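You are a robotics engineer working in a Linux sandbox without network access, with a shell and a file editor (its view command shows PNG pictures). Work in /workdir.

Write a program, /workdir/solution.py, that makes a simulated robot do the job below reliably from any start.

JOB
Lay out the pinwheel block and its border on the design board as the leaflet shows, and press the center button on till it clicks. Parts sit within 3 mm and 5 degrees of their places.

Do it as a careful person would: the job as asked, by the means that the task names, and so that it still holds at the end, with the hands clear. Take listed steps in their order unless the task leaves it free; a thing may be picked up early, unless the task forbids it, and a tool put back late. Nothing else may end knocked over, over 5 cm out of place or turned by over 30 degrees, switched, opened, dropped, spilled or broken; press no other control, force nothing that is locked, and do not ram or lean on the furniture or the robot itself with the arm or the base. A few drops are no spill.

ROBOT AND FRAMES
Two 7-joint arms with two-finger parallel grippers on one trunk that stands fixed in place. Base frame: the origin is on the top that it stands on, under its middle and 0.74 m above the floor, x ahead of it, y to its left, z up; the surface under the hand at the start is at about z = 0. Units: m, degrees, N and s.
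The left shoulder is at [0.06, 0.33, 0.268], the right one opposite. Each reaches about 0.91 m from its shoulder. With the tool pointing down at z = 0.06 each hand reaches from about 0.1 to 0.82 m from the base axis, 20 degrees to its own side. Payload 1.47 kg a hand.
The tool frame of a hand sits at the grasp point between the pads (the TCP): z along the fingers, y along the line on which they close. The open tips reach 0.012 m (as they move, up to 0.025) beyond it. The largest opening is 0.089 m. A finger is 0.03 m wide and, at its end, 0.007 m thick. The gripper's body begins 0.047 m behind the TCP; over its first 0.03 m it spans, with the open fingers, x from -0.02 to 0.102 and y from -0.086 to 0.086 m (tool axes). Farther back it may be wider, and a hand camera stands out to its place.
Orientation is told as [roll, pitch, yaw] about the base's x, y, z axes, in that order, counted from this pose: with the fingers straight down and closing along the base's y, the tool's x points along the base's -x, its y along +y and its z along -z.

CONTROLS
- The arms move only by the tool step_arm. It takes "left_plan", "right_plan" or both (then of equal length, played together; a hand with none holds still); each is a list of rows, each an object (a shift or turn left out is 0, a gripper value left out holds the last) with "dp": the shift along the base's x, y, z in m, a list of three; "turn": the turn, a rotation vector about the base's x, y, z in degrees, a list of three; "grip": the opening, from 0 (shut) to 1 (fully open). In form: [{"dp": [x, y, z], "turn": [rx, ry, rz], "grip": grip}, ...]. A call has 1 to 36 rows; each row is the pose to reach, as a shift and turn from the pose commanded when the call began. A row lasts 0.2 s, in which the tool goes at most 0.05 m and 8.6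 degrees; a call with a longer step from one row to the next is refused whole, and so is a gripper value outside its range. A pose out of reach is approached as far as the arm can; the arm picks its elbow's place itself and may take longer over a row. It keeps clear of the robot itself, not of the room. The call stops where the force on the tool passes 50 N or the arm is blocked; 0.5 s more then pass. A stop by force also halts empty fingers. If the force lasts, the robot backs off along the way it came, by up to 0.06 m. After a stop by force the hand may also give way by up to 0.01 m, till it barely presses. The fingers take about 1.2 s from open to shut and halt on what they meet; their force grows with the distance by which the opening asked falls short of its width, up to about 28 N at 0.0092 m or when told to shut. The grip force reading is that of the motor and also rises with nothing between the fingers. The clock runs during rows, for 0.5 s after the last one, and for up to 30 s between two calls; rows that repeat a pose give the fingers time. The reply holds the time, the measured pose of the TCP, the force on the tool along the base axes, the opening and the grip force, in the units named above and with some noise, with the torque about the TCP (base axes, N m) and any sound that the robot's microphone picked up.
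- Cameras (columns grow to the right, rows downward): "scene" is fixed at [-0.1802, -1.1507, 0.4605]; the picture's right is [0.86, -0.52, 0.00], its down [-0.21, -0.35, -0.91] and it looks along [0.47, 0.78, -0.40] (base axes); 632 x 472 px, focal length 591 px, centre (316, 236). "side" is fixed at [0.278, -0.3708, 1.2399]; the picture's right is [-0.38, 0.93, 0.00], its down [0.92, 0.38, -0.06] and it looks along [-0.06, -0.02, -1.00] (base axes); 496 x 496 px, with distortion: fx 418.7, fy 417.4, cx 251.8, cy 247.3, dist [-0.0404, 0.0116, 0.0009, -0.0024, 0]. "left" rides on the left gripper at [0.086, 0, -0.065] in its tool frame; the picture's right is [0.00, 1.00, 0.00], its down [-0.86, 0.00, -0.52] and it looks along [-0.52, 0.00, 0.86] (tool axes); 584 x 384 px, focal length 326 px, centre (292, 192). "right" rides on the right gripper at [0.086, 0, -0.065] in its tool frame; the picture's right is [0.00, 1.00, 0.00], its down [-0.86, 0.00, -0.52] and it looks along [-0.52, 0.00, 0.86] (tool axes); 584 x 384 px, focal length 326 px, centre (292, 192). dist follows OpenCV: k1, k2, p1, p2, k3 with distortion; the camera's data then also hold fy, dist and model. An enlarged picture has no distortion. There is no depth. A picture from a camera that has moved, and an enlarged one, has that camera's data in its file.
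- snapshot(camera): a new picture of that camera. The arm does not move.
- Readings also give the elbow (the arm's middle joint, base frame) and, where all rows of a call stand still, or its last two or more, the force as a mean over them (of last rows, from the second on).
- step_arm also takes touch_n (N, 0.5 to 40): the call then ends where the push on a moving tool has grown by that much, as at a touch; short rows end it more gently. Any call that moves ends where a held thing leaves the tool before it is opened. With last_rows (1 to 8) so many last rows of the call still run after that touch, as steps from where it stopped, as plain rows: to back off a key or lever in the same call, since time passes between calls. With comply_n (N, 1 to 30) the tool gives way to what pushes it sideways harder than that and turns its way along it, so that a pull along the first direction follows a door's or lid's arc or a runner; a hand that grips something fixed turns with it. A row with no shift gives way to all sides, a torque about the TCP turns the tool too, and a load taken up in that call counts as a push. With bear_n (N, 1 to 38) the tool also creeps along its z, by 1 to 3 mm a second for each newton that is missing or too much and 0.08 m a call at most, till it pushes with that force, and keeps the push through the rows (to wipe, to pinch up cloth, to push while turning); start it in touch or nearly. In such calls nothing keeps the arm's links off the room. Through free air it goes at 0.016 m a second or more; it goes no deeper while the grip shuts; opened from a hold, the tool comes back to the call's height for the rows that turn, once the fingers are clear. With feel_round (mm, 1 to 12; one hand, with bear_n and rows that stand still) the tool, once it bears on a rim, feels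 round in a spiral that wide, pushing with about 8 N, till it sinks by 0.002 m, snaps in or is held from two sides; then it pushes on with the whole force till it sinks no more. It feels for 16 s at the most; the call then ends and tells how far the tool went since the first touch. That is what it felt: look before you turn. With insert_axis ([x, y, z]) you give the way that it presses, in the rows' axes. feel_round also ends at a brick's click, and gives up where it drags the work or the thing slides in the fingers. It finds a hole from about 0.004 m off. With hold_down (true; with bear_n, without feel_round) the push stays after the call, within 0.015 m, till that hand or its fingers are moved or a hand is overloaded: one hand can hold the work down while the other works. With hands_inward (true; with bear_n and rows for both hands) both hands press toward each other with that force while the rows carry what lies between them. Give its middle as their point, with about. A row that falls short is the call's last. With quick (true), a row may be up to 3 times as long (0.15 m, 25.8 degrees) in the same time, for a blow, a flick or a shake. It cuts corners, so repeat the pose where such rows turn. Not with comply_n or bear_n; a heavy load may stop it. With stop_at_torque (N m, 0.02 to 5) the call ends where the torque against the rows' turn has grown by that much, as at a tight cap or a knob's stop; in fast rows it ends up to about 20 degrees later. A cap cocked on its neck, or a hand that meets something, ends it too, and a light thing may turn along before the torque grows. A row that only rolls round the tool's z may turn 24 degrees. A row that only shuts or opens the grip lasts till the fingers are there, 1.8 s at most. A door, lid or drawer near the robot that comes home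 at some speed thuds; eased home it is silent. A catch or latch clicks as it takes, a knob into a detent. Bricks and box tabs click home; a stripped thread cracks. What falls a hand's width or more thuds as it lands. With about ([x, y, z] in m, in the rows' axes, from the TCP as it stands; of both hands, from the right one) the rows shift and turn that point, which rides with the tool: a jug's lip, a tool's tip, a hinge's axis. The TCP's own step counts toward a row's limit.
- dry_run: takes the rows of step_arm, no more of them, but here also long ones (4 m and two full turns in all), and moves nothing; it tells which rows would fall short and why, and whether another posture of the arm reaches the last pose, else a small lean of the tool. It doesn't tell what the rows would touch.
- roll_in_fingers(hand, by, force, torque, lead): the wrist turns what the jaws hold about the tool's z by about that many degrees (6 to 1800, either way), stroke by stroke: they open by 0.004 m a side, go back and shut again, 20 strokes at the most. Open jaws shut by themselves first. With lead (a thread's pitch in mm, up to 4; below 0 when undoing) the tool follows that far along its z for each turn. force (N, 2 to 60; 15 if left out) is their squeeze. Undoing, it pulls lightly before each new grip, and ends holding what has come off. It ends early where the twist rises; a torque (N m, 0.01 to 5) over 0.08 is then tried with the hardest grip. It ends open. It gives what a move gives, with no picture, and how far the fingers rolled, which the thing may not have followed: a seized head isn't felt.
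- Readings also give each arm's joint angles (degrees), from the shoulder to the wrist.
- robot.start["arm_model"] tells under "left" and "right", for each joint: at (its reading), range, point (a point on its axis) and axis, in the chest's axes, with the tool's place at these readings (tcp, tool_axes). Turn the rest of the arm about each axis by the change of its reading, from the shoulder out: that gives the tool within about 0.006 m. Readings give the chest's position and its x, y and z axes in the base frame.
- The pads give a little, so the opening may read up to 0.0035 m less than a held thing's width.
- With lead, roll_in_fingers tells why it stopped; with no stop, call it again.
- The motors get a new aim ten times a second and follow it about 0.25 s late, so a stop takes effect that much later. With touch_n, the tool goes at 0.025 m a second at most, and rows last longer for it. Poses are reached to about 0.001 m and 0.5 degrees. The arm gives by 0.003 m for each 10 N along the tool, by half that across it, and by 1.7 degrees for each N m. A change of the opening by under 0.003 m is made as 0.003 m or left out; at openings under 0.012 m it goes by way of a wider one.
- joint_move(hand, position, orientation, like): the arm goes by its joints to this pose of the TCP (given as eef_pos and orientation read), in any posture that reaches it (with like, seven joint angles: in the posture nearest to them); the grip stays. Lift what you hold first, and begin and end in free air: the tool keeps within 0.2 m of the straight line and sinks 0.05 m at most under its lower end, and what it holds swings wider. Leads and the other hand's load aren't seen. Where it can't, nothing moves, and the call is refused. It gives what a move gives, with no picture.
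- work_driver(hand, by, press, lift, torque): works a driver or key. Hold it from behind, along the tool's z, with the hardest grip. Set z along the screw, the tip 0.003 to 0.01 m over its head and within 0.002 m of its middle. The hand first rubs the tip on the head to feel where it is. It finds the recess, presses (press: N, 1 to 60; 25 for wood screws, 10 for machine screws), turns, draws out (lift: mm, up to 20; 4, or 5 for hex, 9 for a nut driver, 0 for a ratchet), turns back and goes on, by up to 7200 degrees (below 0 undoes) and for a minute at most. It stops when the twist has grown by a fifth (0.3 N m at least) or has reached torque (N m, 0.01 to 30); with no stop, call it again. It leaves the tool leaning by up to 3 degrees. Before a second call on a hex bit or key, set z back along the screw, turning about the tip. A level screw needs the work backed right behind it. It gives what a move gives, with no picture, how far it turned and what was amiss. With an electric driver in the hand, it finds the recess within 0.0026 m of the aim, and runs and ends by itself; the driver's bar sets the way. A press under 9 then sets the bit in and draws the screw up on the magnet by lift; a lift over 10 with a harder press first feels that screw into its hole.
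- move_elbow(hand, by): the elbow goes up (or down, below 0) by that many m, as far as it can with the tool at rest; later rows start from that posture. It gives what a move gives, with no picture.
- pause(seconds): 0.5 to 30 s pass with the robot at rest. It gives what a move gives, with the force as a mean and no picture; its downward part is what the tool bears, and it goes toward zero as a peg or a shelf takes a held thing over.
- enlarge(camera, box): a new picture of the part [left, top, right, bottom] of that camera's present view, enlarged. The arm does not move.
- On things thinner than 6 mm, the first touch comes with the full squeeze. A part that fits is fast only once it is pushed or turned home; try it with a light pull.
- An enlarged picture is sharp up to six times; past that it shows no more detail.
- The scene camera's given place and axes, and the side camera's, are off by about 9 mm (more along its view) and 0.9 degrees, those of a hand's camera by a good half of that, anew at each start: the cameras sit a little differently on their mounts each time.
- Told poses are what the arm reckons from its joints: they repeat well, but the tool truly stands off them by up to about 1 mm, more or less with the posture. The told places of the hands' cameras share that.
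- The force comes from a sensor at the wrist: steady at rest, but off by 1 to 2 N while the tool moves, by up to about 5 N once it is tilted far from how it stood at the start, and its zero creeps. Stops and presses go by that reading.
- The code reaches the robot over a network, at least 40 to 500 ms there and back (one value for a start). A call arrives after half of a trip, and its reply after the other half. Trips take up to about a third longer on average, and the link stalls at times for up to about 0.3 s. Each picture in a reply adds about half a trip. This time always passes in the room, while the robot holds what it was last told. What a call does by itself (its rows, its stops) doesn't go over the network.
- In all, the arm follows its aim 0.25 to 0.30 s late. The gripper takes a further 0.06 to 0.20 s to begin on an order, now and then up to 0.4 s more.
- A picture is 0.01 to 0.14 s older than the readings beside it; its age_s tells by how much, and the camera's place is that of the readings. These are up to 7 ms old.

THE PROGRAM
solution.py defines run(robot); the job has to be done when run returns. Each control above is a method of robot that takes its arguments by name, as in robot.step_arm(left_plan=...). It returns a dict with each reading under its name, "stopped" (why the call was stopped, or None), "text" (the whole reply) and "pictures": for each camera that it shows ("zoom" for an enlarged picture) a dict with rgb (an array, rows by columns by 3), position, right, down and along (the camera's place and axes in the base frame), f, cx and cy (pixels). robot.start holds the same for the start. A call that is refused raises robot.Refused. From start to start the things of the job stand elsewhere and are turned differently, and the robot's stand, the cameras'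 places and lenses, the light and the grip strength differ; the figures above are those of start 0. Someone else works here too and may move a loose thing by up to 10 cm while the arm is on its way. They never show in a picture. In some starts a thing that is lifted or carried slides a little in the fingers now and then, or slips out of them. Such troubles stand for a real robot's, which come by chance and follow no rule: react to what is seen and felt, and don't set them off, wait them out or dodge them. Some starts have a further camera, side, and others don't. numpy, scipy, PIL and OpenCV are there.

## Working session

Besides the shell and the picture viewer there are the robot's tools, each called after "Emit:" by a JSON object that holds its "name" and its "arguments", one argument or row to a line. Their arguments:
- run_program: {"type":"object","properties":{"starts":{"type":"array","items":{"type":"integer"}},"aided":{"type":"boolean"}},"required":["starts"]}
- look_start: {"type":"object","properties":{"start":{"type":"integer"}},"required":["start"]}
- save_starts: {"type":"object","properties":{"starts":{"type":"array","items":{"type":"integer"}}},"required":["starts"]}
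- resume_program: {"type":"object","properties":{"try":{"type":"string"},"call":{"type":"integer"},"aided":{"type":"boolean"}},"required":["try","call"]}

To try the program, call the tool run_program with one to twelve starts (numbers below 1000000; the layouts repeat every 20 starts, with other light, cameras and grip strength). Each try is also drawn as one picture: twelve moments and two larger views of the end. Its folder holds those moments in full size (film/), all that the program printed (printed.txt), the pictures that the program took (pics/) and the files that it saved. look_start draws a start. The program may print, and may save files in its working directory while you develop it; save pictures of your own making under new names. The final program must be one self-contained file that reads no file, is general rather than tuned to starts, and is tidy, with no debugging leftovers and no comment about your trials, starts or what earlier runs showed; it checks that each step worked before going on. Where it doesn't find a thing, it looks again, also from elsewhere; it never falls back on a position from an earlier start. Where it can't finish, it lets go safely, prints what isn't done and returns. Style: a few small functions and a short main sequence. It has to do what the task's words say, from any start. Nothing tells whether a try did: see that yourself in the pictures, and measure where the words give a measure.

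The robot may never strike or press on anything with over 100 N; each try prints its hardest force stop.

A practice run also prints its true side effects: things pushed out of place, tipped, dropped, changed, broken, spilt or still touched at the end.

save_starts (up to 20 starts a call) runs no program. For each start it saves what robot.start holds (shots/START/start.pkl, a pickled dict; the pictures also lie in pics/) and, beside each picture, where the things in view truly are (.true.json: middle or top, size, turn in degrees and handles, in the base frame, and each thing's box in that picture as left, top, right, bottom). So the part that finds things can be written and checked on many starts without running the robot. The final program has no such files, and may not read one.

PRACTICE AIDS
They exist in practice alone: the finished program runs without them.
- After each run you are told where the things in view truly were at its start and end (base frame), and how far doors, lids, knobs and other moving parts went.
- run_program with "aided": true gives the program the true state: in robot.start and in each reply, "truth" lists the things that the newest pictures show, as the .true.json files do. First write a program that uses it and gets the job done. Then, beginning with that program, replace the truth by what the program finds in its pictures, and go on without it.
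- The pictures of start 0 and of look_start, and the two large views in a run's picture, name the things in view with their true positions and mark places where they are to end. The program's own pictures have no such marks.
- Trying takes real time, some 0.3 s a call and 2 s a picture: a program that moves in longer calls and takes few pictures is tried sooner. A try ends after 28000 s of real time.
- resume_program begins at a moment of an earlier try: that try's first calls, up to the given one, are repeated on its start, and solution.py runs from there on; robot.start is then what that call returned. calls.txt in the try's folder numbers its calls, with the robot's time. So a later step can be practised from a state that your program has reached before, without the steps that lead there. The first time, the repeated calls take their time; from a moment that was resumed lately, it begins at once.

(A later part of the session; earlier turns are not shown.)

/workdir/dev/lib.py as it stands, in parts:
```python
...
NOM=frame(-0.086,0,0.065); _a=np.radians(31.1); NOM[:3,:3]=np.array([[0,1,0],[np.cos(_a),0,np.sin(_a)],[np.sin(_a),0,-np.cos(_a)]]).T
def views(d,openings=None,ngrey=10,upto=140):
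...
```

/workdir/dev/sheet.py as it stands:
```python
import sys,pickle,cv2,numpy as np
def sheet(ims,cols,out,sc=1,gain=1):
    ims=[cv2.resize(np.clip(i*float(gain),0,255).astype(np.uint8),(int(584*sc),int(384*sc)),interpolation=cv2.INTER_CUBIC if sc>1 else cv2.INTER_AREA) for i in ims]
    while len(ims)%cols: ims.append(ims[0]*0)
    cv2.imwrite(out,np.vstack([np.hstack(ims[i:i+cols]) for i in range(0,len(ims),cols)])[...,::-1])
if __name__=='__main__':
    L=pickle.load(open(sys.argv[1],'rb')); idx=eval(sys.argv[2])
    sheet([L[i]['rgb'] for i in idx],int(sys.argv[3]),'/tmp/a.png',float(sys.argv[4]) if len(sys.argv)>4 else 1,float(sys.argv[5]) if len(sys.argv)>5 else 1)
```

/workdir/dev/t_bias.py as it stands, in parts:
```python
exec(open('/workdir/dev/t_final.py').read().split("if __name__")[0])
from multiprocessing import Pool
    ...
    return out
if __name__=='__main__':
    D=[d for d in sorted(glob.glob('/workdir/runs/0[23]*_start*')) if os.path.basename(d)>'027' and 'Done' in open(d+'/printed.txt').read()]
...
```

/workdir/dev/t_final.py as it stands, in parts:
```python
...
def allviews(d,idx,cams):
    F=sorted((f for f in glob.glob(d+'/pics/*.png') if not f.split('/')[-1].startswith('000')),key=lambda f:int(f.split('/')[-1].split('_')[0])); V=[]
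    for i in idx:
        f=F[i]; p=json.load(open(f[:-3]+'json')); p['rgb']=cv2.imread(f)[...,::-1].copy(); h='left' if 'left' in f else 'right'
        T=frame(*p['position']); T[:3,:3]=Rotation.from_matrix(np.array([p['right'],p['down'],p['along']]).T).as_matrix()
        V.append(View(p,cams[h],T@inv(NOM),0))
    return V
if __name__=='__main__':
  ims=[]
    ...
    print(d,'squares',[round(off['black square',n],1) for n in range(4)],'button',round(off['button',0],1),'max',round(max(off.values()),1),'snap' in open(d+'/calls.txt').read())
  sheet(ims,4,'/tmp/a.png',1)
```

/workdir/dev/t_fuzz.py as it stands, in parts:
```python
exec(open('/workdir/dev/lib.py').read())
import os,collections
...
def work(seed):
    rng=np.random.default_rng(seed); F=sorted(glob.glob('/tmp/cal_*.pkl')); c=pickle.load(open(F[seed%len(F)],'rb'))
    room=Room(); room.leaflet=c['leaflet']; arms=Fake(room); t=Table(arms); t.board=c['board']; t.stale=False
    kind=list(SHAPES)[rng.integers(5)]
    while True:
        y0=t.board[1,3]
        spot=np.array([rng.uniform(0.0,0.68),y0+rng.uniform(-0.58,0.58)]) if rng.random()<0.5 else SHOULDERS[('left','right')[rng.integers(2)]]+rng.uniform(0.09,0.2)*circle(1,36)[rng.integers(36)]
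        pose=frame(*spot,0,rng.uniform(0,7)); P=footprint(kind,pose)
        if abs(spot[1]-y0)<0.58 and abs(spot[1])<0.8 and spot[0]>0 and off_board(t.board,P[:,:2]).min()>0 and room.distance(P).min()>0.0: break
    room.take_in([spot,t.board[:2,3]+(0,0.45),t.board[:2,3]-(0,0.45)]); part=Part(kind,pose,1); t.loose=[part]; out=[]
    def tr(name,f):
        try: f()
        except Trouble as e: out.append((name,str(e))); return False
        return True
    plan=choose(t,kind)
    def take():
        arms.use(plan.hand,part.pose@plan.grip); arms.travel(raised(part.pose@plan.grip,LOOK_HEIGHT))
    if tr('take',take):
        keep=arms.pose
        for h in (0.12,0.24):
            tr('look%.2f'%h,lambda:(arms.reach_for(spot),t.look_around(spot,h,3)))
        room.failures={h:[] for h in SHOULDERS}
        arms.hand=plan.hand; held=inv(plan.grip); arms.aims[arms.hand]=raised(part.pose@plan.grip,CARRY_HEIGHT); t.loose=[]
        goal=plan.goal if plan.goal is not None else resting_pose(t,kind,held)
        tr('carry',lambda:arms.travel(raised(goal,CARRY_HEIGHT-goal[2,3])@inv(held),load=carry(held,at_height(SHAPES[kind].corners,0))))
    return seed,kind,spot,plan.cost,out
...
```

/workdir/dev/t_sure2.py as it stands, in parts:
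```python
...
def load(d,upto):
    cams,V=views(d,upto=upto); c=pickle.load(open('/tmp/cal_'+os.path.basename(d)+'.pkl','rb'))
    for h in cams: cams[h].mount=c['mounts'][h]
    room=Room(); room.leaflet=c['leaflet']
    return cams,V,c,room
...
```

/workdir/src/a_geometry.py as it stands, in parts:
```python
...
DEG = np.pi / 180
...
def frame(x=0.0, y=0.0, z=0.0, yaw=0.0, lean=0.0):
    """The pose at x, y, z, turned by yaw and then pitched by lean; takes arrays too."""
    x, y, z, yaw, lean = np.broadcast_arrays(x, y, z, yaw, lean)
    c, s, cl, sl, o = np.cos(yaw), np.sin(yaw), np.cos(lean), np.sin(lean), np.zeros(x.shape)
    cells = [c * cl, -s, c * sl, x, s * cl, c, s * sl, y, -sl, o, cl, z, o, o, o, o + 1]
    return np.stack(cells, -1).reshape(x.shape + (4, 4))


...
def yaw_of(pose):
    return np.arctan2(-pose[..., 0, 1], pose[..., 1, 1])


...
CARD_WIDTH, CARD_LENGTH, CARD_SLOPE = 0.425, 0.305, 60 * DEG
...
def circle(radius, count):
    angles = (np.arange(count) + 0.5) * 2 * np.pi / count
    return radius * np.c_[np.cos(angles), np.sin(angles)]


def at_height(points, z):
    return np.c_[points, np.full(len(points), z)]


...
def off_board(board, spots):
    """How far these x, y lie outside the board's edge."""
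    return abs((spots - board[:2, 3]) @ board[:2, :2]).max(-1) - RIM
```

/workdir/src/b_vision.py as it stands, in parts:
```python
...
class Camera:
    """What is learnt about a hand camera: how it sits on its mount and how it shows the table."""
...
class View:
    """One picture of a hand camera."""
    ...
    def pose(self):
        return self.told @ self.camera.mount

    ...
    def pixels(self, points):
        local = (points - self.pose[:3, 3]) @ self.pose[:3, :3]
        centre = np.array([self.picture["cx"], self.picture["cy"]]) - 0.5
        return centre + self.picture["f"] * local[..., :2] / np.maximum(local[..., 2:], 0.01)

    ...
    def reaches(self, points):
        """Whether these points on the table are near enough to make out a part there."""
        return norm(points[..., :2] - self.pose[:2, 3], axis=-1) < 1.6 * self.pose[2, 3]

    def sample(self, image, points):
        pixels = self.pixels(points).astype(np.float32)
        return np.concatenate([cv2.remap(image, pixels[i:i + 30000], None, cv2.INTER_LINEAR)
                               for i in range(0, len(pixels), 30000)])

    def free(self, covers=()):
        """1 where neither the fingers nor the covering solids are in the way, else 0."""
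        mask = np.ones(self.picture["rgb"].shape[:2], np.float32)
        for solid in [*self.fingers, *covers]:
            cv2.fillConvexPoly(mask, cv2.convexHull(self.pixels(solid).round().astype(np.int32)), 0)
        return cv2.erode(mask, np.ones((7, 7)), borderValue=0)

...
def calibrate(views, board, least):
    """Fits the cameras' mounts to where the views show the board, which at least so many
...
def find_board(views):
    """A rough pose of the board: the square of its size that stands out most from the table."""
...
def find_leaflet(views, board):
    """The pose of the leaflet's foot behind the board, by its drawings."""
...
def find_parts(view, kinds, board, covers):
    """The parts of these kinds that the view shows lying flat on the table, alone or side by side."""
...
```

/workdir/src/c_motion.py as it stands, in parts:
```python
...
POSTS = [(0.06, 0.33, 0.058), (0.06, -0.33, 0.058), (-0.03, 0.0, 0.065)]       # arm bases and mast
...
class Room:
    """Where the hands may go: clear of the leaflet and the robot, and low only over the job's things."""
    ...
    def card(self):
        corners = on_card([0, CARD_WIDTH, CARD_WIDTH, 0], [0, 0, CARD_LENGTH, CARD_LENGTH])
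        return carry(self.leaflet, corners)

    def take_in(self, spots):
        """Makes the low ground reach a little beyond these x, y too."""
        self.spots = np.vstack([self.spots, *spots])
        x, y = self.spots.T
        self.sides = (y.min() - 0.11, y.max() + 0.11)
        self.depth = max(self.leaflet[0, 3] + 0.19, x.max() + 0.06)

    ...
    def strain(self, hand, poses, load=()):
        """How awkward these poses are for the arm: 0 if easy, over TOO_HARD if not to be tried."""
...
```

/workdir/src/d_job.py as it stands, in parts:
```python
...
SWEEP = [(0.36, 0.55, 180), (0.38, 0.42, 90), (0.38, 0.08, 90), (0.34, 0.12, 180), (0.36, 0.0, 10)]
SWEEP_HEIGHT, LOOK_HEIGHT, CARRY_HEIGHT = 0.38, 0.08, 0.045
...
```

Emit:
{"name": "run_program", "arguments": {
  "starts": [121,122,123,125,126,127,129,132,134,138]
}}

```text
start 121: the program ran to its end; ended at 776 s after 481 calls; force stops 0; side effects: none; picture: runs/035_start121/film.png
truly, at the start (base frame, m): design board middle [0.316, 0.012, 0.014], turned -89.0 degrees; red triangle patch middle [0.183, 0.27, 0.012], turned -172.0 degrees; red triangle patch middle [0.307, 0.242, 0.012], turned -124.0 degrees; red triangle patch middle [0.43, 0.228, 0.012], turned -70.0 degrees; red triangle patch middle [0.438, 0.249, 0.012], turned 86.0 degrees; black triangle patch middle [0.318, -0.203, 0.012], turned -79.0 degrees; black triangle patch middle [0.17, -0.24, 0.012], turned -10.0 degrees; black triangle patch middle [0.453, -0.207, 0.012], turned -107.0 degrees; black triangle patch middle [0.428, -0.225, 0.012], turned 85.0 degrees; orange border strip middle [0.323, 0.364, 0.012], turned -105.0 degrees; orange border strip middle [0.226, 0.497, 0.012], turned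 54.0 degrees; orange border strip middle [0.343, -0.317, 0.012], turned -96.0 degrees; orange border strip middle [0.369, -0.412, 0.012], turned 74.0 degrees; black corner square middle [0.502, 0.366, 0.012], turned -105.0 degrees; black corner square middle [0.476, 0.487, 0.012], turned 60.0 degrees; black corner square middle [0.593, -0.309, 0.012], turned -119.0 degrees
truly, at the end (base frame, m): design board middle [0.316, 0.012, 0.014], turned -89.0 degrees; red triangle patch middle [0.356, 0.051, 0.021], turned 1.0 degrees; red triangle patch middle [0.276, -0.026, 0.021], turned -179.0 degrees; red triangle patch middle [0.355, -0.028, 0.021], turned -89.0 degrees; red triangle patch middle [0.278, 0.053, 0.021], turned 91.0 degrees; black triangle patch middle [0.353, 0.053, 0.021], turned 1.0 degrees; black triangle patch middle [0.357, -0.025, 0.021], turned -89.0 degrees; black triangle patch middle [0.279, -0.029, 0.021], turned -179.0 degrees; black triangle patch middle [0.275, 0.049, 0.021], turned 91.0 degrees; orange border strip middle [0.417, 0.015, 0.021], turned -179.0 degrees; orange border strip middle [0.314, 0.114, 0.021], turned 91.0 degrees; orange border strip middle [0.318, -0.089, 0.021], turned -89.0 degrees; orange border strip middle [0.215, 0.011, 0.021], turned 1.0 degrees; black corner square middle [0.416, 0.116, 0.021], turned -89.0 degrees; black corner square middle [0.213, 0.112, 0.021], turned 1.0 degrees; black corner square middle [0.42, -0.087, 0.021], turned -89.0 degrees
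Trouble: the part slipped out of the fingers
Done: all parts sit in their places and the button clicked.

start 122: the program ran to its end; ended at 975 s after 591 calls; force stops 0; side effects: none; picture: runs/035_start122/film.png
truly, at the start (base frame, m): design board middle [0.342, 0.003, 0.014], turned -90.0 degrees; red triangle patch middle [0.206, 0.242, 0.012], turned -82.0 degrees; red triangle patch middle [0.313, 0.288, 0.012], turned 82.0 degrees; red triangle patch middle [0.45, 0.209, 0.012], turned -88.0 degrees; red triangle patch middle [0.442, 0.287, 0.012], turned 81.0 degrees; black triangle patch middle [0.307, -0.226, 0.012], turned -98.0 degrees; black triangle patch middle [0.159, -0.231, 0.012], turned 5.0 degrees; black triangle patch middle [0.637, -0.182, 0.012], turned -49.0 degrees; black triangle patch middle [0.484, -0.217, 0.012], turned 84.0 degrees; orange border strip middle [0.391, 0.376, 0.012], turned -90.0 degrees; orange border strip middle [0.109, 0.435, 0.012], turned -83.0 degrees; orange border strip middle [0.308, -0.326, 0.012], turned -99.0 degrees; orange border strip middle [0.31, -0.41, 0.012], turned -89.0 degrees; black corner square middle [0.321, 0.502, 0.012], turned -3.0 degrees; black corner square middle [0.519, 0.519, 0.012], turned 144.0 degrees; black corner square middle [0.456, -0.317, 0.012], turned 77.0 degrees
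truly, at the end (base frame, m): design board middle [0.342, 0.004, 0.014], turned -90.0 degrees; red triangle patch middle [0.302, -0.034, 0.021], turned -179.0 degrees; red triangle patch middle [0.383, 0.041, 0.021], turned 0.0 degrees; red triangle patch middle [0.38, -0.036, 0.021], turned -90.0 degrees; red triangle patch middle [0.305, 0.044, 0.021], turned 90.0 degrees; black triangle patch middle [0.383, -0.035, 0.021], turned -90.0 degrees; black triangle patch middle [0.302, 0.042, 0.021], turned 90.0 degrees; black triangle patch middle [0.38, 0.044, 0.021], turned 0.0 degrees; black triangle patch middle [0.305, -0.037, 0.021], turned 180.0 degrees; orange border strip middle [0.342, 0.105, 0.021], turned -90.0 degrees; orange border strip middle [0.444, 0.004, 0.021], turned -180.0 degrees; orange border strip middle [0.343, -0.098, 0.021], turned -90.0 degrees; orange border strip middle [0.241, 0.003, 0.021], turned -180.0 degrees; black corner square middle [0.24, 0.105, 0.021], turned 0.0 degrees; black corner square middle [0.443, 0.105, 0.021], turned 90.0 degrees; black corner square middle [0.241, -0.098, 0.021], turned 90.0 degrees
Trouble: the fingers missed the black triangle
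Done: all parts sit in their places and the button clicked.

start 123: the program ran to its end; ended at 941 s after 605 calls; force stops 0; side effects: none; picture: runs/035_start123/film.png
truly, at the start (base frame, m): design board middle [0.339, -0.075, 0.014], turned -87.0 degrees; red triangle patch middle [0.155, 0.171, 0.012], turned 17.0 degrees; red triangle patch middle [0.272, 0.187, 0.012], turned 57.0 degrees; red triangle patch middle [0.412, 0.144, 0.012], turned -74.0 degrees; red triangle patch middle [0.428, 0.178, 0.012], turned 100.0 degrees; black triangle patch middle [0.272, -0.279, 0.012], turned -90.0 degrees; black triangle patch middle [0.062, -0.178, 0.012], turned -169.0 degrees; black triangle patch middle [0.46, -0.295, 0.012], turned -85.0 degrees; black triangle patch middle [0.406, -0.314, 0.012], turned 81.0 degrees; orange border strip middle [0.201, 0.354, 0.012], turned -76.0 degrees; orange border strip middle [0.543, 0.386, 0.012], turned -160.0 degrees; orange border strip middle [0.275, -0.406, 0.012], turned -90.0 degrees; orange border strip middle [0.159, -0.496, 0.012], turned 79.0 degrees; black corner square middle [0.376, 0.273, 0.012], turned -4.0 degrees; black corner square middle [0.369, 0.419, 0.012], turned 155.0 degrees; black corner square middle [0.382, -0.507, 0.012], turned 110.0 degrees
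truly, at the end (base frame, m): design board middle [0.338, -0.075, 0.014], turned -87.0 degrees; red triangle patch middle [0.299, -0.037, 0.021], turned 93.0 degrees; red triangle patch middle [0.377, -0.035, 0.021], turned 3.0 degrees; red triangle patch middle [0.378, -0.114, 0.021], turned -87.0 degrees; red triangle patch middle [0.3, -0.115, 0.021], turned -177.0 degrees; black triangle patch middle [0.303, -0.117, 0.021], turned -178.0 degrees; black triangle patch middle [0.297, -0.039, 0.021], turned 93.0 degrees; black triangle patch middle [0.381, -0.112, 0.021], turned -87.0 degrees; black triangle patch middle [0.374, -0.033, 0.021], turned 3.0 degrees; orange border strip middle [0.237, -0.08, 0.021], turned -177.0 degrees; orange border strip middle [0.334, 0.026, 0.021], turned -87.0 degrees; orange border strip middle [0.343, -0.176, 0.021], turned -87.0 degrees; orange border strip middle [0.44, -0.07, 0.021], turned -177.0 degrees; black corner square middle [0.435, 0.031, 0.021], turned 3.0 degrees; black corner square middle [0.232, 0.022, 0.021], turned 93.0 degrees; black corner square middle [0.242, -0.181, 0.021], turned 93.0 degrees
Trouble: the orange strip slid in the fingers
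Trouble: the part slipped out of the fingers
Done: all parts sit in their places and the button clicked.

start 125: the program ran to its end; ended at 646 s after 442 calls; force stops 0; side effects: none; picture: runs/035_start125/film.png
truly, at the start (base frame, m): design board middle [0.33, -0.277, 0.014], turned -85.0 degrees; red triangle patch middle [0.143, -0.02, 0.012], turned 46.0 degrees; red triangle patch middle [0.276, -0.03, 0.012], turned 100.0 degrees; red triangle patch middle [0.452, -0.061, 0.012], turned -94.0 degrees; red triangle patch middle [0.569, 0.12, 0.012], turned -29.0 degrees; black triangle patch middle [0.305, -0.491, 0.012], turned -75.0 degrees; black triangle patch middle [0.11, -0.512, 0.012], turned -132.0 degrees; black triangle patch middle [0.536, -0.578, 0.012], turned -180.0 degrees; black triangle patch middle [0.436, -0.509, 0.012], turned -174.0 degrees; orange border strip middle [0.281, 0.077, 0.012], turned -92.0 degrees; orange border strip middle [0.317, 0.188, 0.012], turned -56.0 degrees; orange border strip middle [0.312, -0.627, 0.012], turned -91.0 degrees; orange border strip middle [0.288, -0.714, 0.012], turned -88.0 degrees; black corner square middle [0.456, 0.149, 0.012], turned 142.0 degrees; black corner square middle [0.466, 0.033, 0.012], turned -86.0 degrees; black corner square middle [0.651, -0.585, 0.012], turned -160.0 degrees
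truly, at the end (base frame, m): design board middle [0.33, -0.277, 0.014], turned -85.0 degrees; red triangle patch middle [0.367, -0.236, 0.021], turned 5.0 degrees; red triangle patch middle [0.289, -0.239, 0.021], turned 95.0 degrees; red triangle patch middle [0.371, -0.315, 0.021], turned -85.0 degrees; red triangle patch middle [0.292, -0.319, 0.021], turned -175.0 degrees; black triangle patch middle [0.364, -0.234, 0.021], turned 5.0 degrees; black triangle patch middle [0.286, -0.243, 0.021], turned 94.0 degrees; black triangle patch middle [0.374, -0.311, 0.021], turned -85.0 degrees; black triangle patch middle [0.295, -0.321, 0.021], turned -175.0 degrees; orange border strip middle [0.322, -0.175, 0.021], turned -85.0 degrees; orange border strip middle [0.431, -0.269, 0.021], turned 5.0 degrees; orange border strip middle [0.229, -0.286, 0.021], turned 5.0 degrees; orange border strip middle [0.338, -0.378, 0.021], turned -85.0 degrees; black corner square middle [0.238, -0.387, 0.021], turned -175.0 degrees; black corner square middle [0.422, -0.168, 0.021], turned -85.0 degrees; black corner square middle [0.22, -0.184, 0.021], turned 5.0 degrees
Done: all parts sit in their places and the button clicked.

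start 126: the program ran to its end; ended at 1018 s after 677 calls; force stops 0; side effects: none; picture: runs/035_start126/film.png
truly, at the start (base frame, m): design board middle [0.303, -0.342, 0.014], turned -94.0 degrees; red triangle patch middle [0.049, -0.206, 0.012], turned 44.0 degrees; red triangle patch middle [0.247, -0.109, 0.012], turned 127.0 degrees; red triangle patch middle [0.366, -0.08, 0.012], turned -89.0 degrees; red triangle patch middle [0.384, -0.037, 0.012], turned 82.0 degrees; black triangle patch middle [0.234, -0.553, 0.012], turned -75.0 degrees; black triangle patch middle [0.013, -0.467, 0.012], turned 160.0 degrees; black triangle patch middle [0.603, -0.693, 0.012], turned 173.0 degrees; black triangle patch middle [0.344, -0.571, 0.012], turned 67.0 degrees; orange border strip middle [0.227, 0.024, 0.012], turned -95.0 degrees; orange border strip middle [0.202, 0.151, 0.012], turned -76.0 degrees; orange border strip middle [0.131, -0.666, 0.012], turned 85.0 degrees; orange border strip middle [0.261, -0.74, 0.012], turned -89.0 degrees; black corner square middle [0.521, 0.026, 0.012], turned -145.0 degrees; black corner square middle [0.522, 0.186, 0.012], turned 112.0 degrees; black corner square middle [0.436, -0.687, 0.012], turned -104.0 degrees
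truly, at the end (base frame, m): design board middle [0.303, -0.341, 0.014], turned -94.0 degrees; red triangle patch middle [0.269, -0.298, 0.021], turned 86.0 degrees; red triangle patch middle [0.346, -0.307, 0.021], turned -4.0 degrees; red triangle patch middle [0.338, -0.385, 0.021], turned -94.0 degrees; red triangle patch middle [0.26, -0.376, 0.021], turned 175.0 degrees; black triangle patch middle [0.344, -0.304, 0.021], turned -5.0 degrees; black triangle patch middle [0.262, -0.379, 0.021], turned 176.0 degrees; black triangle patch middle [0.341, -0.382, 0.021], turned -94.0 degrees; black triangle patch middle [0.265, -0.301, 0.021], turned 86.0 degrees; orange border strip middle [0.202, -0.333, 0.021], turned -5.0 degrees; orange border strip middle [0.311, -0.24, 0.021], turned -95.0 degrees; orange border strip middle [0.405, -0.349, 0.021], turned 176.0 degrees; orange border strip middle [0.296, -0.442, 0.021], turned -94.0 degrees; black corner square middle [0.21, -0.233, 0.021], turned 86.0 degrees; black corner square middle [0.194, -0.435, 0.021], turned 175.0 degrees; black corner square middle [0.396, -0.451, 0.021], turned -94.0 degrees
Trouble: the black triangle slid in the fingers
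Done: all parts sit in their places and the button clicked.

start 127: the program ran to its end; ended at 3157 s after 1965 calls; force stops 0; side effects: none; picture: runs/035_start127/film.png
truly, at the start (base frame, m): design board middle [0.275, -0.022, 0.014], turned -86.0 degrees; red triangle patch middle [0.207, 0.201, 0.012], turned -88.0 degrees; red triangle patch middle [0.271, 0.197, 0.012], turned 89.0 degrees; red triangle patch middle [0.379, 0.216, 0.012], turned 54.0 degrees; red triangle patch middle [0.332, 0.479, 0.012], turned -160.0 degrees; black triangle patch middle [0.267, -0.257, 0.012], turned -99.0 degrees; black triangle patch middle [0.061, -0.153, 0.012], turned 74.0 degrees; black triangle patch middle [0.455, -0.269, 0.012], turned 86.0 degrees; black triangle patch middle [0.361, -0.272, 0.012], turned 86.0 degrees; orange border strip middle [0.227, 0.309, 0.012], turned -98.0 degrees; orange border strip middle [0.262, 0.39, 0.012], turned -91.0 degrees; orange border strip middle [0.251, -0.382, 0.012], turned -96.0 degrees; orange border strip middle [0.26, -0.46, 0.012], turned -89.0 degrees; black corner square middle [0.403, 0.324, 0.012], turned 142.0 degrees; black corner square middle [0.582, 0.333, 0.012], turned 110.0 degrees; black corner square middle [0.381, -0.381, 0.012], turned -70.0 degrees
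truly, at the end (base frame, m): design board middle [0.275, -0.022, 0.014], turned -86.0 degrees; red triangle patch middle [0.315, -0.061, 0.021], turned -86.0 degrees; red triangle patch middle [0.235, 0.015, 0.021], turned 93.0 degrees; red triangle patch middle [0.313, 0.017, 0.021], turned 4.0 degrees; red triangle patch middle [0.237, -0.063, 0.021], turned -176.0 degrees; black triangle patch middle [0.318, -0.058, 0.021], turned -86.0 degrees; black triangle patch middle [0.31, 0.02, 0.021], turned 3.0 degrees; black triangle patch middle [0.232, 0.013, 0.021], turned 93.0 degrees; black triangle patch middle [0.24, -0.065, 0.021], turned -176.0 degrees; orange border strip middle [0.268, 0.079, 0.021], turned -86.0 degrees; orange border strip middle [0.376, -0.016, 0.021], turned -176.0 degrees; orange border strip middle [0.281, -0.124, 0.021], turned -86.0 degrees; orange border strip middle [0.174, -0.029, 0.021], turned 4.0 degrees; black corner square middle [0.37, 0.085, 0.021], turned 94.0 degrees; black corner square middle [0.582, 0.333, 0.012], turned 110.0 degrees; black corner square middle [0.382, -0.117, 0.021], turned -87.0 degrees
Trouble: the fingers missed the black triangle
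Not done: 1 x black square not laid, 1 x button not laid, the button has not clicked

start 129: the program ran to its end; ended at 722 s after 533 calls; force stops 0; side effects: none; picture: runs/035_start129/film.png
truly, at the start (base frame, m): design board middle [0.318, -0.281, 0.014], turned -99.0 degrees; red triangle patch middle [0.188, -0.054, 0.012], turned 9.0 degrees; red triangle patch middle [0.294, -0.043, 0.012], turned 97.0 degrees; red triangle patch middle [0.411, -0.06, 0.012], turned -75.0 degrees; red triangle patch middle [0.442, -0.043, 0.012], turned 83.0 degrees; black triangle patch middle [0.31, -0.504, 0.012], turned -108.0 degrees; black triangle patch middle [0.118, -0.533, 0.012], turned -63.0 degrees; black triangle patch middle [0.42, -0.502, 0.012], turned -87.0 degrees; black triangle patch middle [0.562, -0.566, 0.012], turned 62.0 degrees; orange border strip middle [0.313, 0.057, 0.012], turned -99.0 degrees; orange border strip middle [0.3, 0.136, 0.012], turned -90.0 degrees; orange border strip middle [0.32, -0.612, 0.012], turned -98.0 degrees; orange border strip middle [0.337, -0.691, 0.012], turned -88.0 degrees; black corner square middle [0.502, 0.208, 0.012], turned -81.0 degrees; black corner square middle [0.174, 0.189, 0.012], turned 169.0 degrees; black corner square middle [0.459, -0.599, 0.012], turned -167.0 degrees
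truly, at the end (base frame, m): design board middle [0.319, -0.281, 0.014], turned -99.0 degrees; red triangle patch middle [0.365, -0.25, 0.021], turned -9.0 degrees; red triangle patch middle [0.288, -0.235, 0.021], turned 81.0 degrees; red triangle patch middle [0.35, -0.327, 0.021], turned -99.0 degrees; red triangle patch middle [0.273, -0.312, 0.021], turned 171.0 degrees; black triangle patch middle [0.353, -0.324, 0.021], turned -99.0 degrees; black triangle patch middle [0.285, -0.237, 0.021], turned 81.0 degrees; black triangle patch middle [0.362, -0.246, 0.021], turned -9.0 degrees; black triangle patch middle [0.276, -0.315, 0.021], turned 171.0 degrees; orange border strip middle [0.334, -0.18, 0.021], turned -98.0 degrees; orange border strip middle [0.219, -0.265, 0.021], turned -9.0 degrees; orange border strip middle [0.303, -0.381, 0.021], turned -99.0 degrees; orange border strip middle [0.419, -0.296, 0.021], turned -9.0 degrees; black corner square middle [0.203, -0.365, 0.021], turned -9.0 degrees; black corner square middle [0.434, -0.196, 0.021], turned 82.0 degrees; black corner square middle [0.234, -0.165, 0.021], turned -99.0 degrees
Trouble: the fingers missed the black triangle
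Trouble: the black triangle slid in the fingers
Trouble: the part slipped out of the fingers
Done: all parts sit in their places and the button clicked.

start 132: the program ran to its end; ended at 658 s after 477 calls; force stops 0; side effects: none; picture: runs/035_start132/film.png
truly, at the start (base frame, m): design board middle [0.332, 0.034, 0.014], turned -92.0 degrees; red triangle patch middle [0.271, 0.236, 0.012], turned -101.0 degrees; red triangle patch middle [0.329, 0.245, 0.012], turned 98.0 degrees; red triangle patch middle [0.441, 0.246, 0.012], turned 56.0 degrees; red triangle patch middle [0.178, 0.503, 0.012], turned 158.0 degrees; black triangle patch middle [0.322, -0.215, 0.012], turned -89.0 degrees; black triangle patch middle [0.203, -0.213, 0.012], turned -20.0 degrees; black triangle patch middle [0.46, -0.204, 0.012], turned -107.0 degrees; black triangle patch middle [0.46, -0.235, 0.012], turned 83.0 degrees; orange border strip middle [0.287, 0.4, 0.012], turned -93.0 degrees; orange border strip middle [0.553, 0.464, 0.012], turned 174.0 degrees; orange border strip middle [0.294, -0.328, 0.012], turned -95.0 degrees; orange border strip middle [0.31, -0.41, 0.012], turned -89.0 degrees; black corner square middle [0.419, 0.393, 0.012], turned -70.0 degrees; black corner square middle [0.393, 0.558, 0.012], turned -178.0 degrees; black corner square middle [0.568, -0.338, 0.012], turned -61.0 degrees
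truly, at the end (base frame, m): design board middle [0.333, 0.033, 0.014], turned -92.0 degrees; red triangle patch middle [0.369, -0.008, 0.021], turned -92.0 degrees; red triangle patch middle [0.297, 0.075, 0.021], turned 88.0 degrees; red triangle patch middle [0.375, 0.069, 0.021], turned -2.0 degrees; red triangle patch middle [0.292, -0.003, 0.021], turned 179.0 degrees; black triangle patch middle [0.372, 0.072, 0.021], turned -2.0 degrees; black triangle patch middle [0.294, 0.073, 0.021], turned 88.0 degrees; black triangle patch middle [0.373, -0.007, 0.021], turned -92.0 degrees; black triangle patch middle [0.294, -0.006, 0.021], turned 178.0 degrees; orange border strip middle [0.337, 0.134, 0.021], turned -92.0 degrees; orange border strip middle [0.435, 0.03, 0.021], turned 178.0 degrees; orange border strip middle [0.232, 0.036, 0.021], turned -2.0 degrees; orange border strip middle [0.33, -0.068, 0.021], turned -92.0 degrees; black corner square middle [0.438, 0.131, 0.021], turned -92.0 degrees; black corner square middle [0.235, 0.138, 0.021], turned 178.0 degrees; black corner square middle [0.431, -0.071, 0.021], turned -92.0 degrees
Done: all parts sit in their places and the button clicked.

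start 134: the program ran to its end; ended at 989 s after 550 calls; force stops 0; side effects: none; picture: runs/035_start134/film.png
truly, at the start (base frame, m): design board middle [0.343, 0.012, 0.014], turned -85.0 degrees; red triangle patch middle [0.27, 0.229, 0.012], turned -97.0 degrees; red triangle patch middle [0.249, 0.269, 0.012], turned 107.0 degrees; red triangle patch middle [0.422, 0.225, 0.012], turned -81.0 degrees; red triangle patch middle [0.415, 0.27, 0.012], turned 96.0 degrees; black triangle patch middle [0.359, -0.233, 0.012], turned -88.0 degrees; black triangle patch middle [0.224, -0.224, 0.012], turned 125.0 degrees; black triangle patch middle [0.469, -0.212, 0.012], turned -102.0 degrees; black triangle patch middle [0.649, -0.245, 0.012], turned -61.0 degrees; orange border strip middle [0.281, 0.361, 0.012], turned -94.0 degrees; orange border strip middle [0.223, 0.51, 0.012], turned 0.0 degrees; orange border strip middle [0.281, -0.321, 0.012], turned -90.0 degrees; orange border strip middle [0.247, -0.411, 0.012], turned -85.0 degrees; black corner square middle [0.519, 0.489, 0.012], turned 165.0 degrees; black corner square middle [0.432, 0.406, 0.012], turned -58.0 degrees; black corner square middle [0.411, -0.4, 0.012], turned -4.0 degrees
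truly, at the end (base frame, m): design board middle [0.343, 0.012, 0.014], turned -85.0 degrees; red triangle patch middle [0.307, -0.03, 0.021], turned -175.0 degrees; red triangle patch middle [0.38, 0.053, 0.021], turned 5.0 degrees; red triangle patch middle [0.385, -0.024, 0.021], turned -85.0 degrees; red triangle patch middle [0.303, 0.049, 0.021], turned 95.0 degrees; black triangle patch middle [0.377, 0.056, 0.021], turned 5.0 degrees; black triangle patch middle [0.3, 0.047, 0.021], turned 95.0 degrees; black triangle patch middle [0.388, -0.022, 0.021], turned -85.0 degrees; black triangle patch middle [0.31, -0.032, 0.021], turned -175.0 degrees; orange border strip middle [0.445, 0.022, 0.021], turned 5.0 degrees; orange border strip middle [0.334, 0.114, 0.021], turned -84.0 degrees; orange border strip middle [0.243, 0.003, 0.021], turned -175.0 degrees; orange border strip middle [0.353, -0.089, 0.021], turned -85.0 degrees; black corner square middle [0.435, 0.122, 0.021], turned -175.0 degrees; black corner square middle [0.233, 0.104, 0.021], turned -85.0 degrees; black corner square middle [0.251, -0.098, 0.021], turned 5.0 degrees
Trouble: the red triangle slid in the fingers
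Trouble: the black triangle slid in the fingers
Trouble: the orange strip slid in the fingers
Trouble: the part slipped out of the fingers
Done: all parts sit in their places and the button clicked.

start 138: the program ran to its end; ended at 924 s after 664 calls; force stops 0; side effects: none; picture: runs/035_start138/film.png
truly, at the start (base frame, m): design board middle [0.378, 0.004, 0.014], turned -92.0 degrees; red triangle patch middle [0.28, 0.262, 0.012], turned -100.0 degrees; red triangle patch middle [0.304, 0.241, 0.012], turned 72.0 degrees; red triangle patch middle [0.446, 0.218, 0.012], turned -87.0 degrees; red triangle patch middle [0.452, 0.296, 0.012], turned 69.0 degrees; black triangle patch middle [0.307, -0.209, 0.012], turned -93.0 degrees; black triangle patch middle [0.102, -0.096, 0.012], turned 89.0 degrees; black triangle patch middle [0.462, -0.226, 0.012], turned -78.0 degrees; black triangle patch middle [0.458, -0.268, 0.012], turned 91.0 degrees; orange border strip middle [0.281, 0.352, 0.012], turned -95.0 degrees; orange border strip middle [0.349, 0.435, 0.012], turned -96.0 degrees; orange border strip middle [0.323, -0.32, 0.012], turned -85.0 degrees; orange border strip middle [0.226, -0.408, 0.012], turned 82.0 degrees; black corner square middle [0.528, 0.394, 0.012], turned -71.0 degrees; black corner square middle [0.226, 0.527, 0.012], turned 72.0 degrees; black corner square middle [0.66, -0.212, 0.012], turned -174.0 degrees
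truly, at the end (base frame, m): design board middle [0.377, 0.005, 0.014], turned -92.0 degrees; red triangle patch middle [0.336, -0.032, 0.021], turned 178.0 degrees; red triangle patch middle [0.341, 0.047, 0.021], turned 88.0 degrees; red triangle patch middle [0.414, -0.037, 0.021], turned -92.0 degrees; red triangle patch middle [0.418, 0.041, 0.021], turned -2.0 degrees; black triangle patch middle [0.416, 0.044, 0.021], turned -1.0 degrees; black triangle patch middle [0.338, 0.045, 0.021], turned 88.0 degrees; black triangle patch middle [0.416, -0.034, 0.021], turned -92.0 degrees; black triangle patch middle [0.338, -0.035, 0.021], turned 178.0 degrees; orange border strip middle [0.479, 0.001, 0.021], turned 178.0 degrees; orange border strip middle [0.381, 0.106, 0.021], turned -92.0 degrees; orange border strip middle [0.373, -0.097, 0.021], turned -92.0 degrees; orange border strip middle [0.275, 0.008, 0.021], turned 178.0 degrees; black corner square middle [0.482, 0.102, 0.021], turned -92.0 degrees; black corner square middle [0.28, 0.109, 0.021], turned -2.0 degrees; black corner square middle [0.272, -0.093, 0.021], turned 178.0 degrees
Trouble: the black square slid in the fingers
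Trouble: the board is no longer where it was
Done: all parts sit in their places and the button clicked.
```

```bash
cd /workdir && ls runs/035_start127/pics/*.png | wc -l; cat > /tmp/t.py <<'EOF'
exec(open('/workdir/dev/t_final.py').read().split("if __name__")[0])
d='/workdir/runs/035_start127'
cams,V=views(d,upto=16); b=calibrate(V[:10],find_board(V[:10]),1); b=calibrate(V[:16],b,1)
room=Room(); room.leaflet=find_leaflet(V[:10],b); print(b[:2,3],room.leaflet[:2,3],yaw_of(room.leaflet)/DEG)
P=np.array([[0.582,0.333,0.012]]); ims=[]
W=V[:10]+allviews(d,range(-42,0),cams)
for i,v in enumerate(W):
    q=v.pixels(P)[0]
    if 0<q[0]<584 and 0<q[1]<384:
        parts=[p for p in find_parts(v,['black square'],b,[room.card()]) if norm(p.pose[:2,3]-P[0,:2])<0.03]
        print(i,q,'reach',v.reaches(P),'free',v.sample(v.free([room.card()]),P[None]),[p.fit for p in parts])
        im=v.picture['rgb'].copy(); cv2.polylines(im,[v.pixels(room.card()).astype(np.int32)],True,(0,255,255),1); cv2.circle(im,tuple(q.astype(int)),40,(255,0,255),1); cv2.putText(im,str(i),(5,370),0,.8,(0,255,255),2); ims.append(im)
sheet(ims[:9],3,'/tmp/a.png',1)
EOF
python3 /tmp/t.py
```

```text
535
[ 0.27 -0.02] [0.47 0.04] 3.7499999999999987
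4 [524.81 186.58] reach [ True] free [[0.]] []
7 [171.68 233.99] reach [ True] free [[0.]] []
9 [465.62 242.58] reach [ True] free [[0.]] []
11 [482.67 207.  ] reach [ True] free [[0.]] []
16 [533.06 144.79] reach [ True] free [[0.]] []
21 [459.73 383.55] reach [False] free [[0.]] []
26 [519.66 207.74] reach [ True] free [[1.]] []
29 [147.07 233.99] reach [ True] free [[0.]] []
31 [454.13 261.03] reach [ True] free [[0.]] []
39 [173.17 233.77] reach [ True] free [[0.]] []
41 [464.57 241.97] reach [ True] free [[0.]] []
46 [523.6  185.72] reach [ True] free [[0.17]] []
51 [ 68.14 373.36] reach [False] free [[0.]] []
```

View /tmp/a.png

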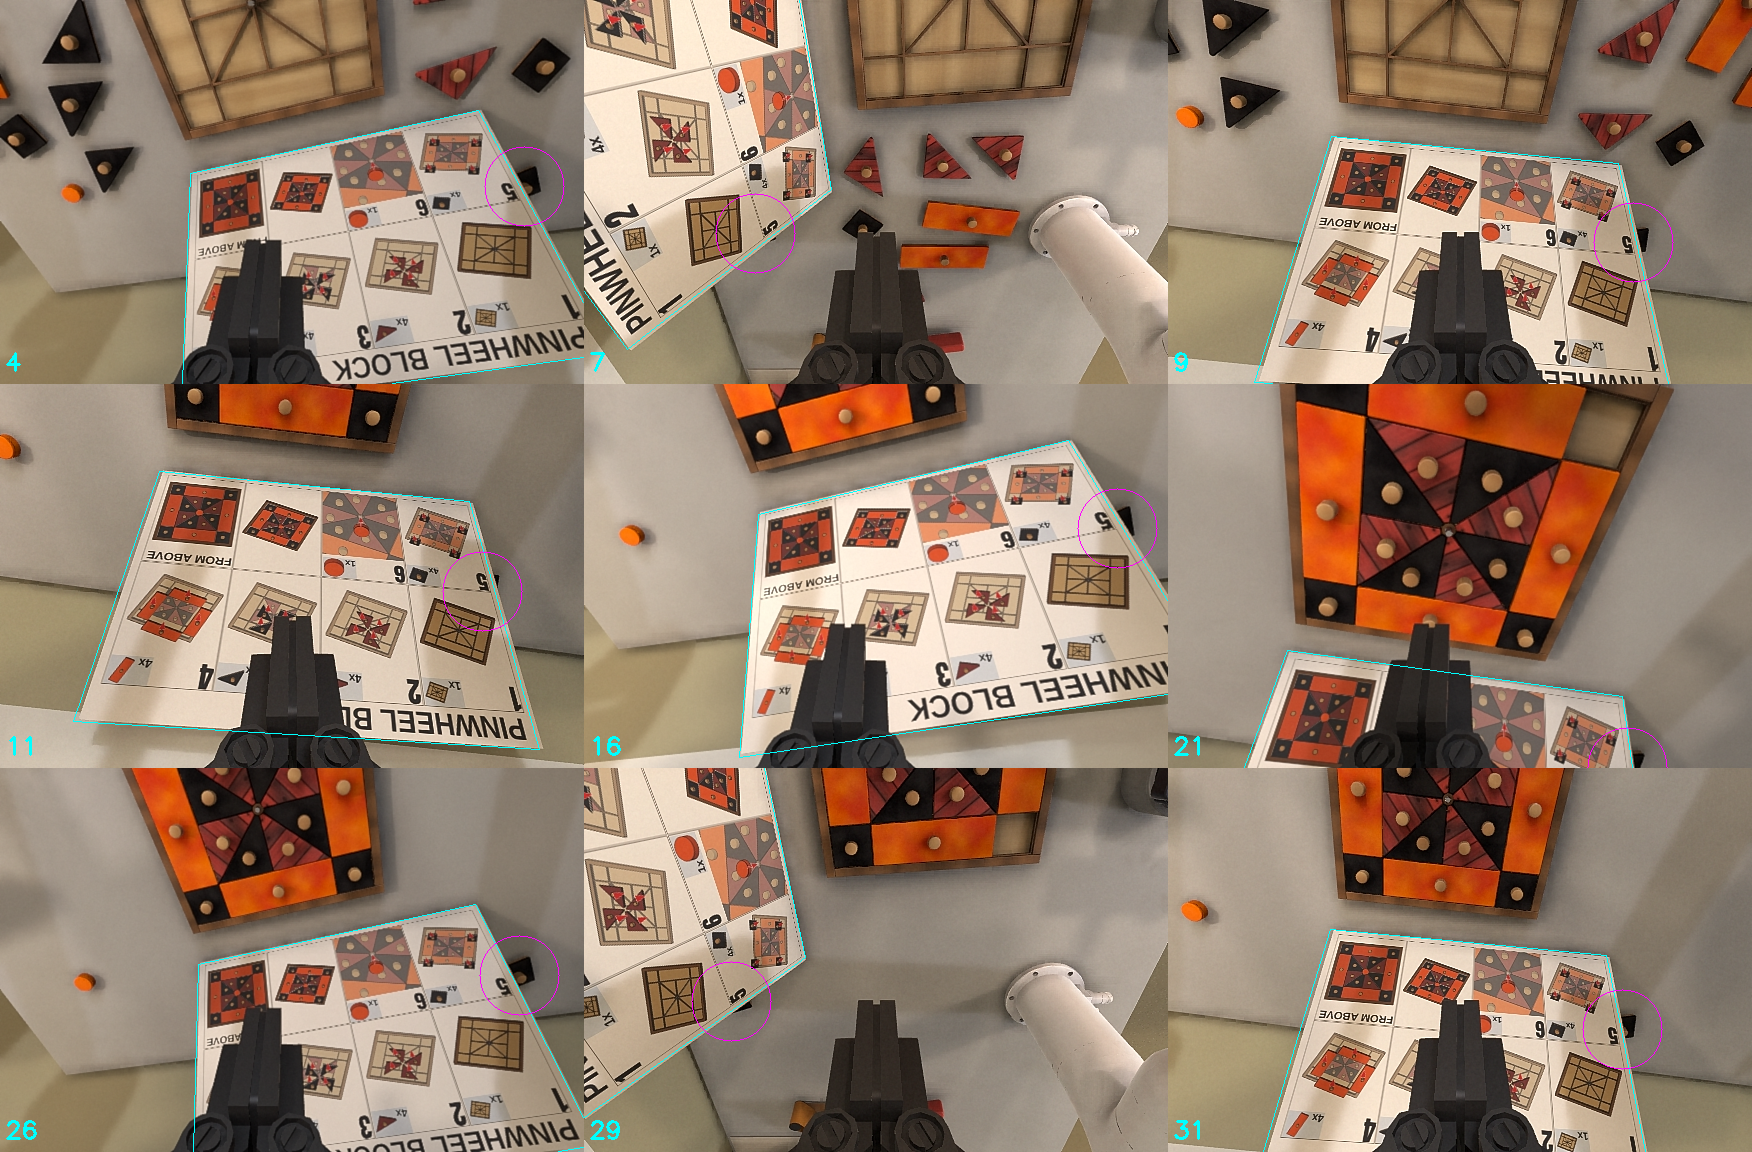

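```bash
cd /workdir && cat > dev/t_cover.py <<'EOF'
exec(open('/workdir/dev/lib.py').read())
import os
CAL={}
for f in sorted(glob.glob('/tmp/cal_*.pkl')): CAL[int(f.split('start')[-1][:-4])%20]=pickle.load(open(f,'rb'))
RGB=np.zeros((384,584,3),np.uint8)
def fake(pose):
    T=pose@NOM; return View(dict(position=T[:3,3],right=T[:3,0],down=T[:3,1],along=T[:3,2],rgb=RGB,f=326,cx=292,cy=192),Camera(),pose,0)
POSTSOL=[np.vstack([at_height(circle(r,12)+(x,y),z) for z in (0,0.3)]) for x,y,r in POSTS]
X,Y=np.meshgrid(np.arange(0,0.72,0.01),np.arange(0.9,-0.9,-0.01),indexing='ij'); S=np.c_[X.ravel(),Y.ravel()]
RING=np.concatenate([S[:,None]+np.vstack([circle(0.028,8),[(0,0)]]),np.full((len(S),9,1),0.009)],-1)
def seen(poses,room):
    n=0
    for p in poses:
        v=fake(p); cov=[room.card()]+[s for s in POSTSOL if ((s-v.pose[:3,3])@v.pose[:3,2]).min()>0.02]
        n=n+(v.sample(v.free(cov),RING).min(1)>0.99)*v.reaches(S)
    return n
def region(c,room):
    L=c['leaflet']; q=(S-L[:2,3])@L[:2,:2]
    return (abs(S[:,1]-c['board'][1,3])<0.62)&(S[:,1]>-0.82)&(S[:,0]<0.68)&(off_board(c['board'],S)>0.03)&~((q[:,0]>-0.03)&(abs(q[:,1])<CARD_WIDTH/2+0.035))&np.all([np.hypot(S[:,0]-x,S[:,1]-y)>r+0.035 for x,y,r in POSTS],0)
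def show(sweeps):
    ims=[]; tot=[]; worst=0
    for k,c in sorted(CAL.items()):
        room=Room(); room.leaflet=c['leaflet']; room.take_in([c['board'][:2,3]]); R=region(c,room); im=np.zeros((len(S),3),np.uint8); im[R]=(255,0,0); left=R.copy(); row=[]
        for i,sw in enumerate(sweeps):
            n=seen([p for h in sw for p in sw[h]],room); new=left&(n>0); im[new]=[(200,200,200),(255,255,0),(255,160,0),(0,200,255)][min(i,3)]; left&=~new; row.append(left.sum())
            worst=max(worst,*[room.strain(h,np.array(sw[h])).max() for h in sw])
        tot.append(row); im=cv2.resize(im.reshape(*X.shape,3)[::-1],None,fx=2.4,fy=2.4,interpolation=cv2.INTER_NEAREST); cv2.putText(im,str(k),(2,16),0,.6,(0,255,0),2); ims.append(im)
    print('blind cm2 mean',np.mean(tot,0),'max',np.max(tot,0),'worst strain',worst); sheet(ims,4,'/tmp/a.png',1)
def mk(SW,dx=0,dy=0,dyaw=0): return {h:[frame(x+dx,(y+dy)*s,SWEEP_HEIGHT,(yaw+dyaw)*s*DEG) for x,y,yaw in SW] for h,s in (('left',1),('right',-1))}
if __name__=='__main__':
    print(sorted(CAL)); show([mk(SWEEP,0),mk(SWEEP,0.07),mk(SWEEP,-0.04)])
EOF
time python3 dev/t_cover.py
```

```text
[0, 1, 2, 3, 4, 6, 8, 9, 10, 11, 12, 13, 14, 15, 16, 17, 18, 19]
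blind cm2 mean [150.72 112.5   66.67] max [273 210 162] worst strain 0.05240026938351391
real	0m6.721s
user	0m5.872s
sys	0m1.467s
```

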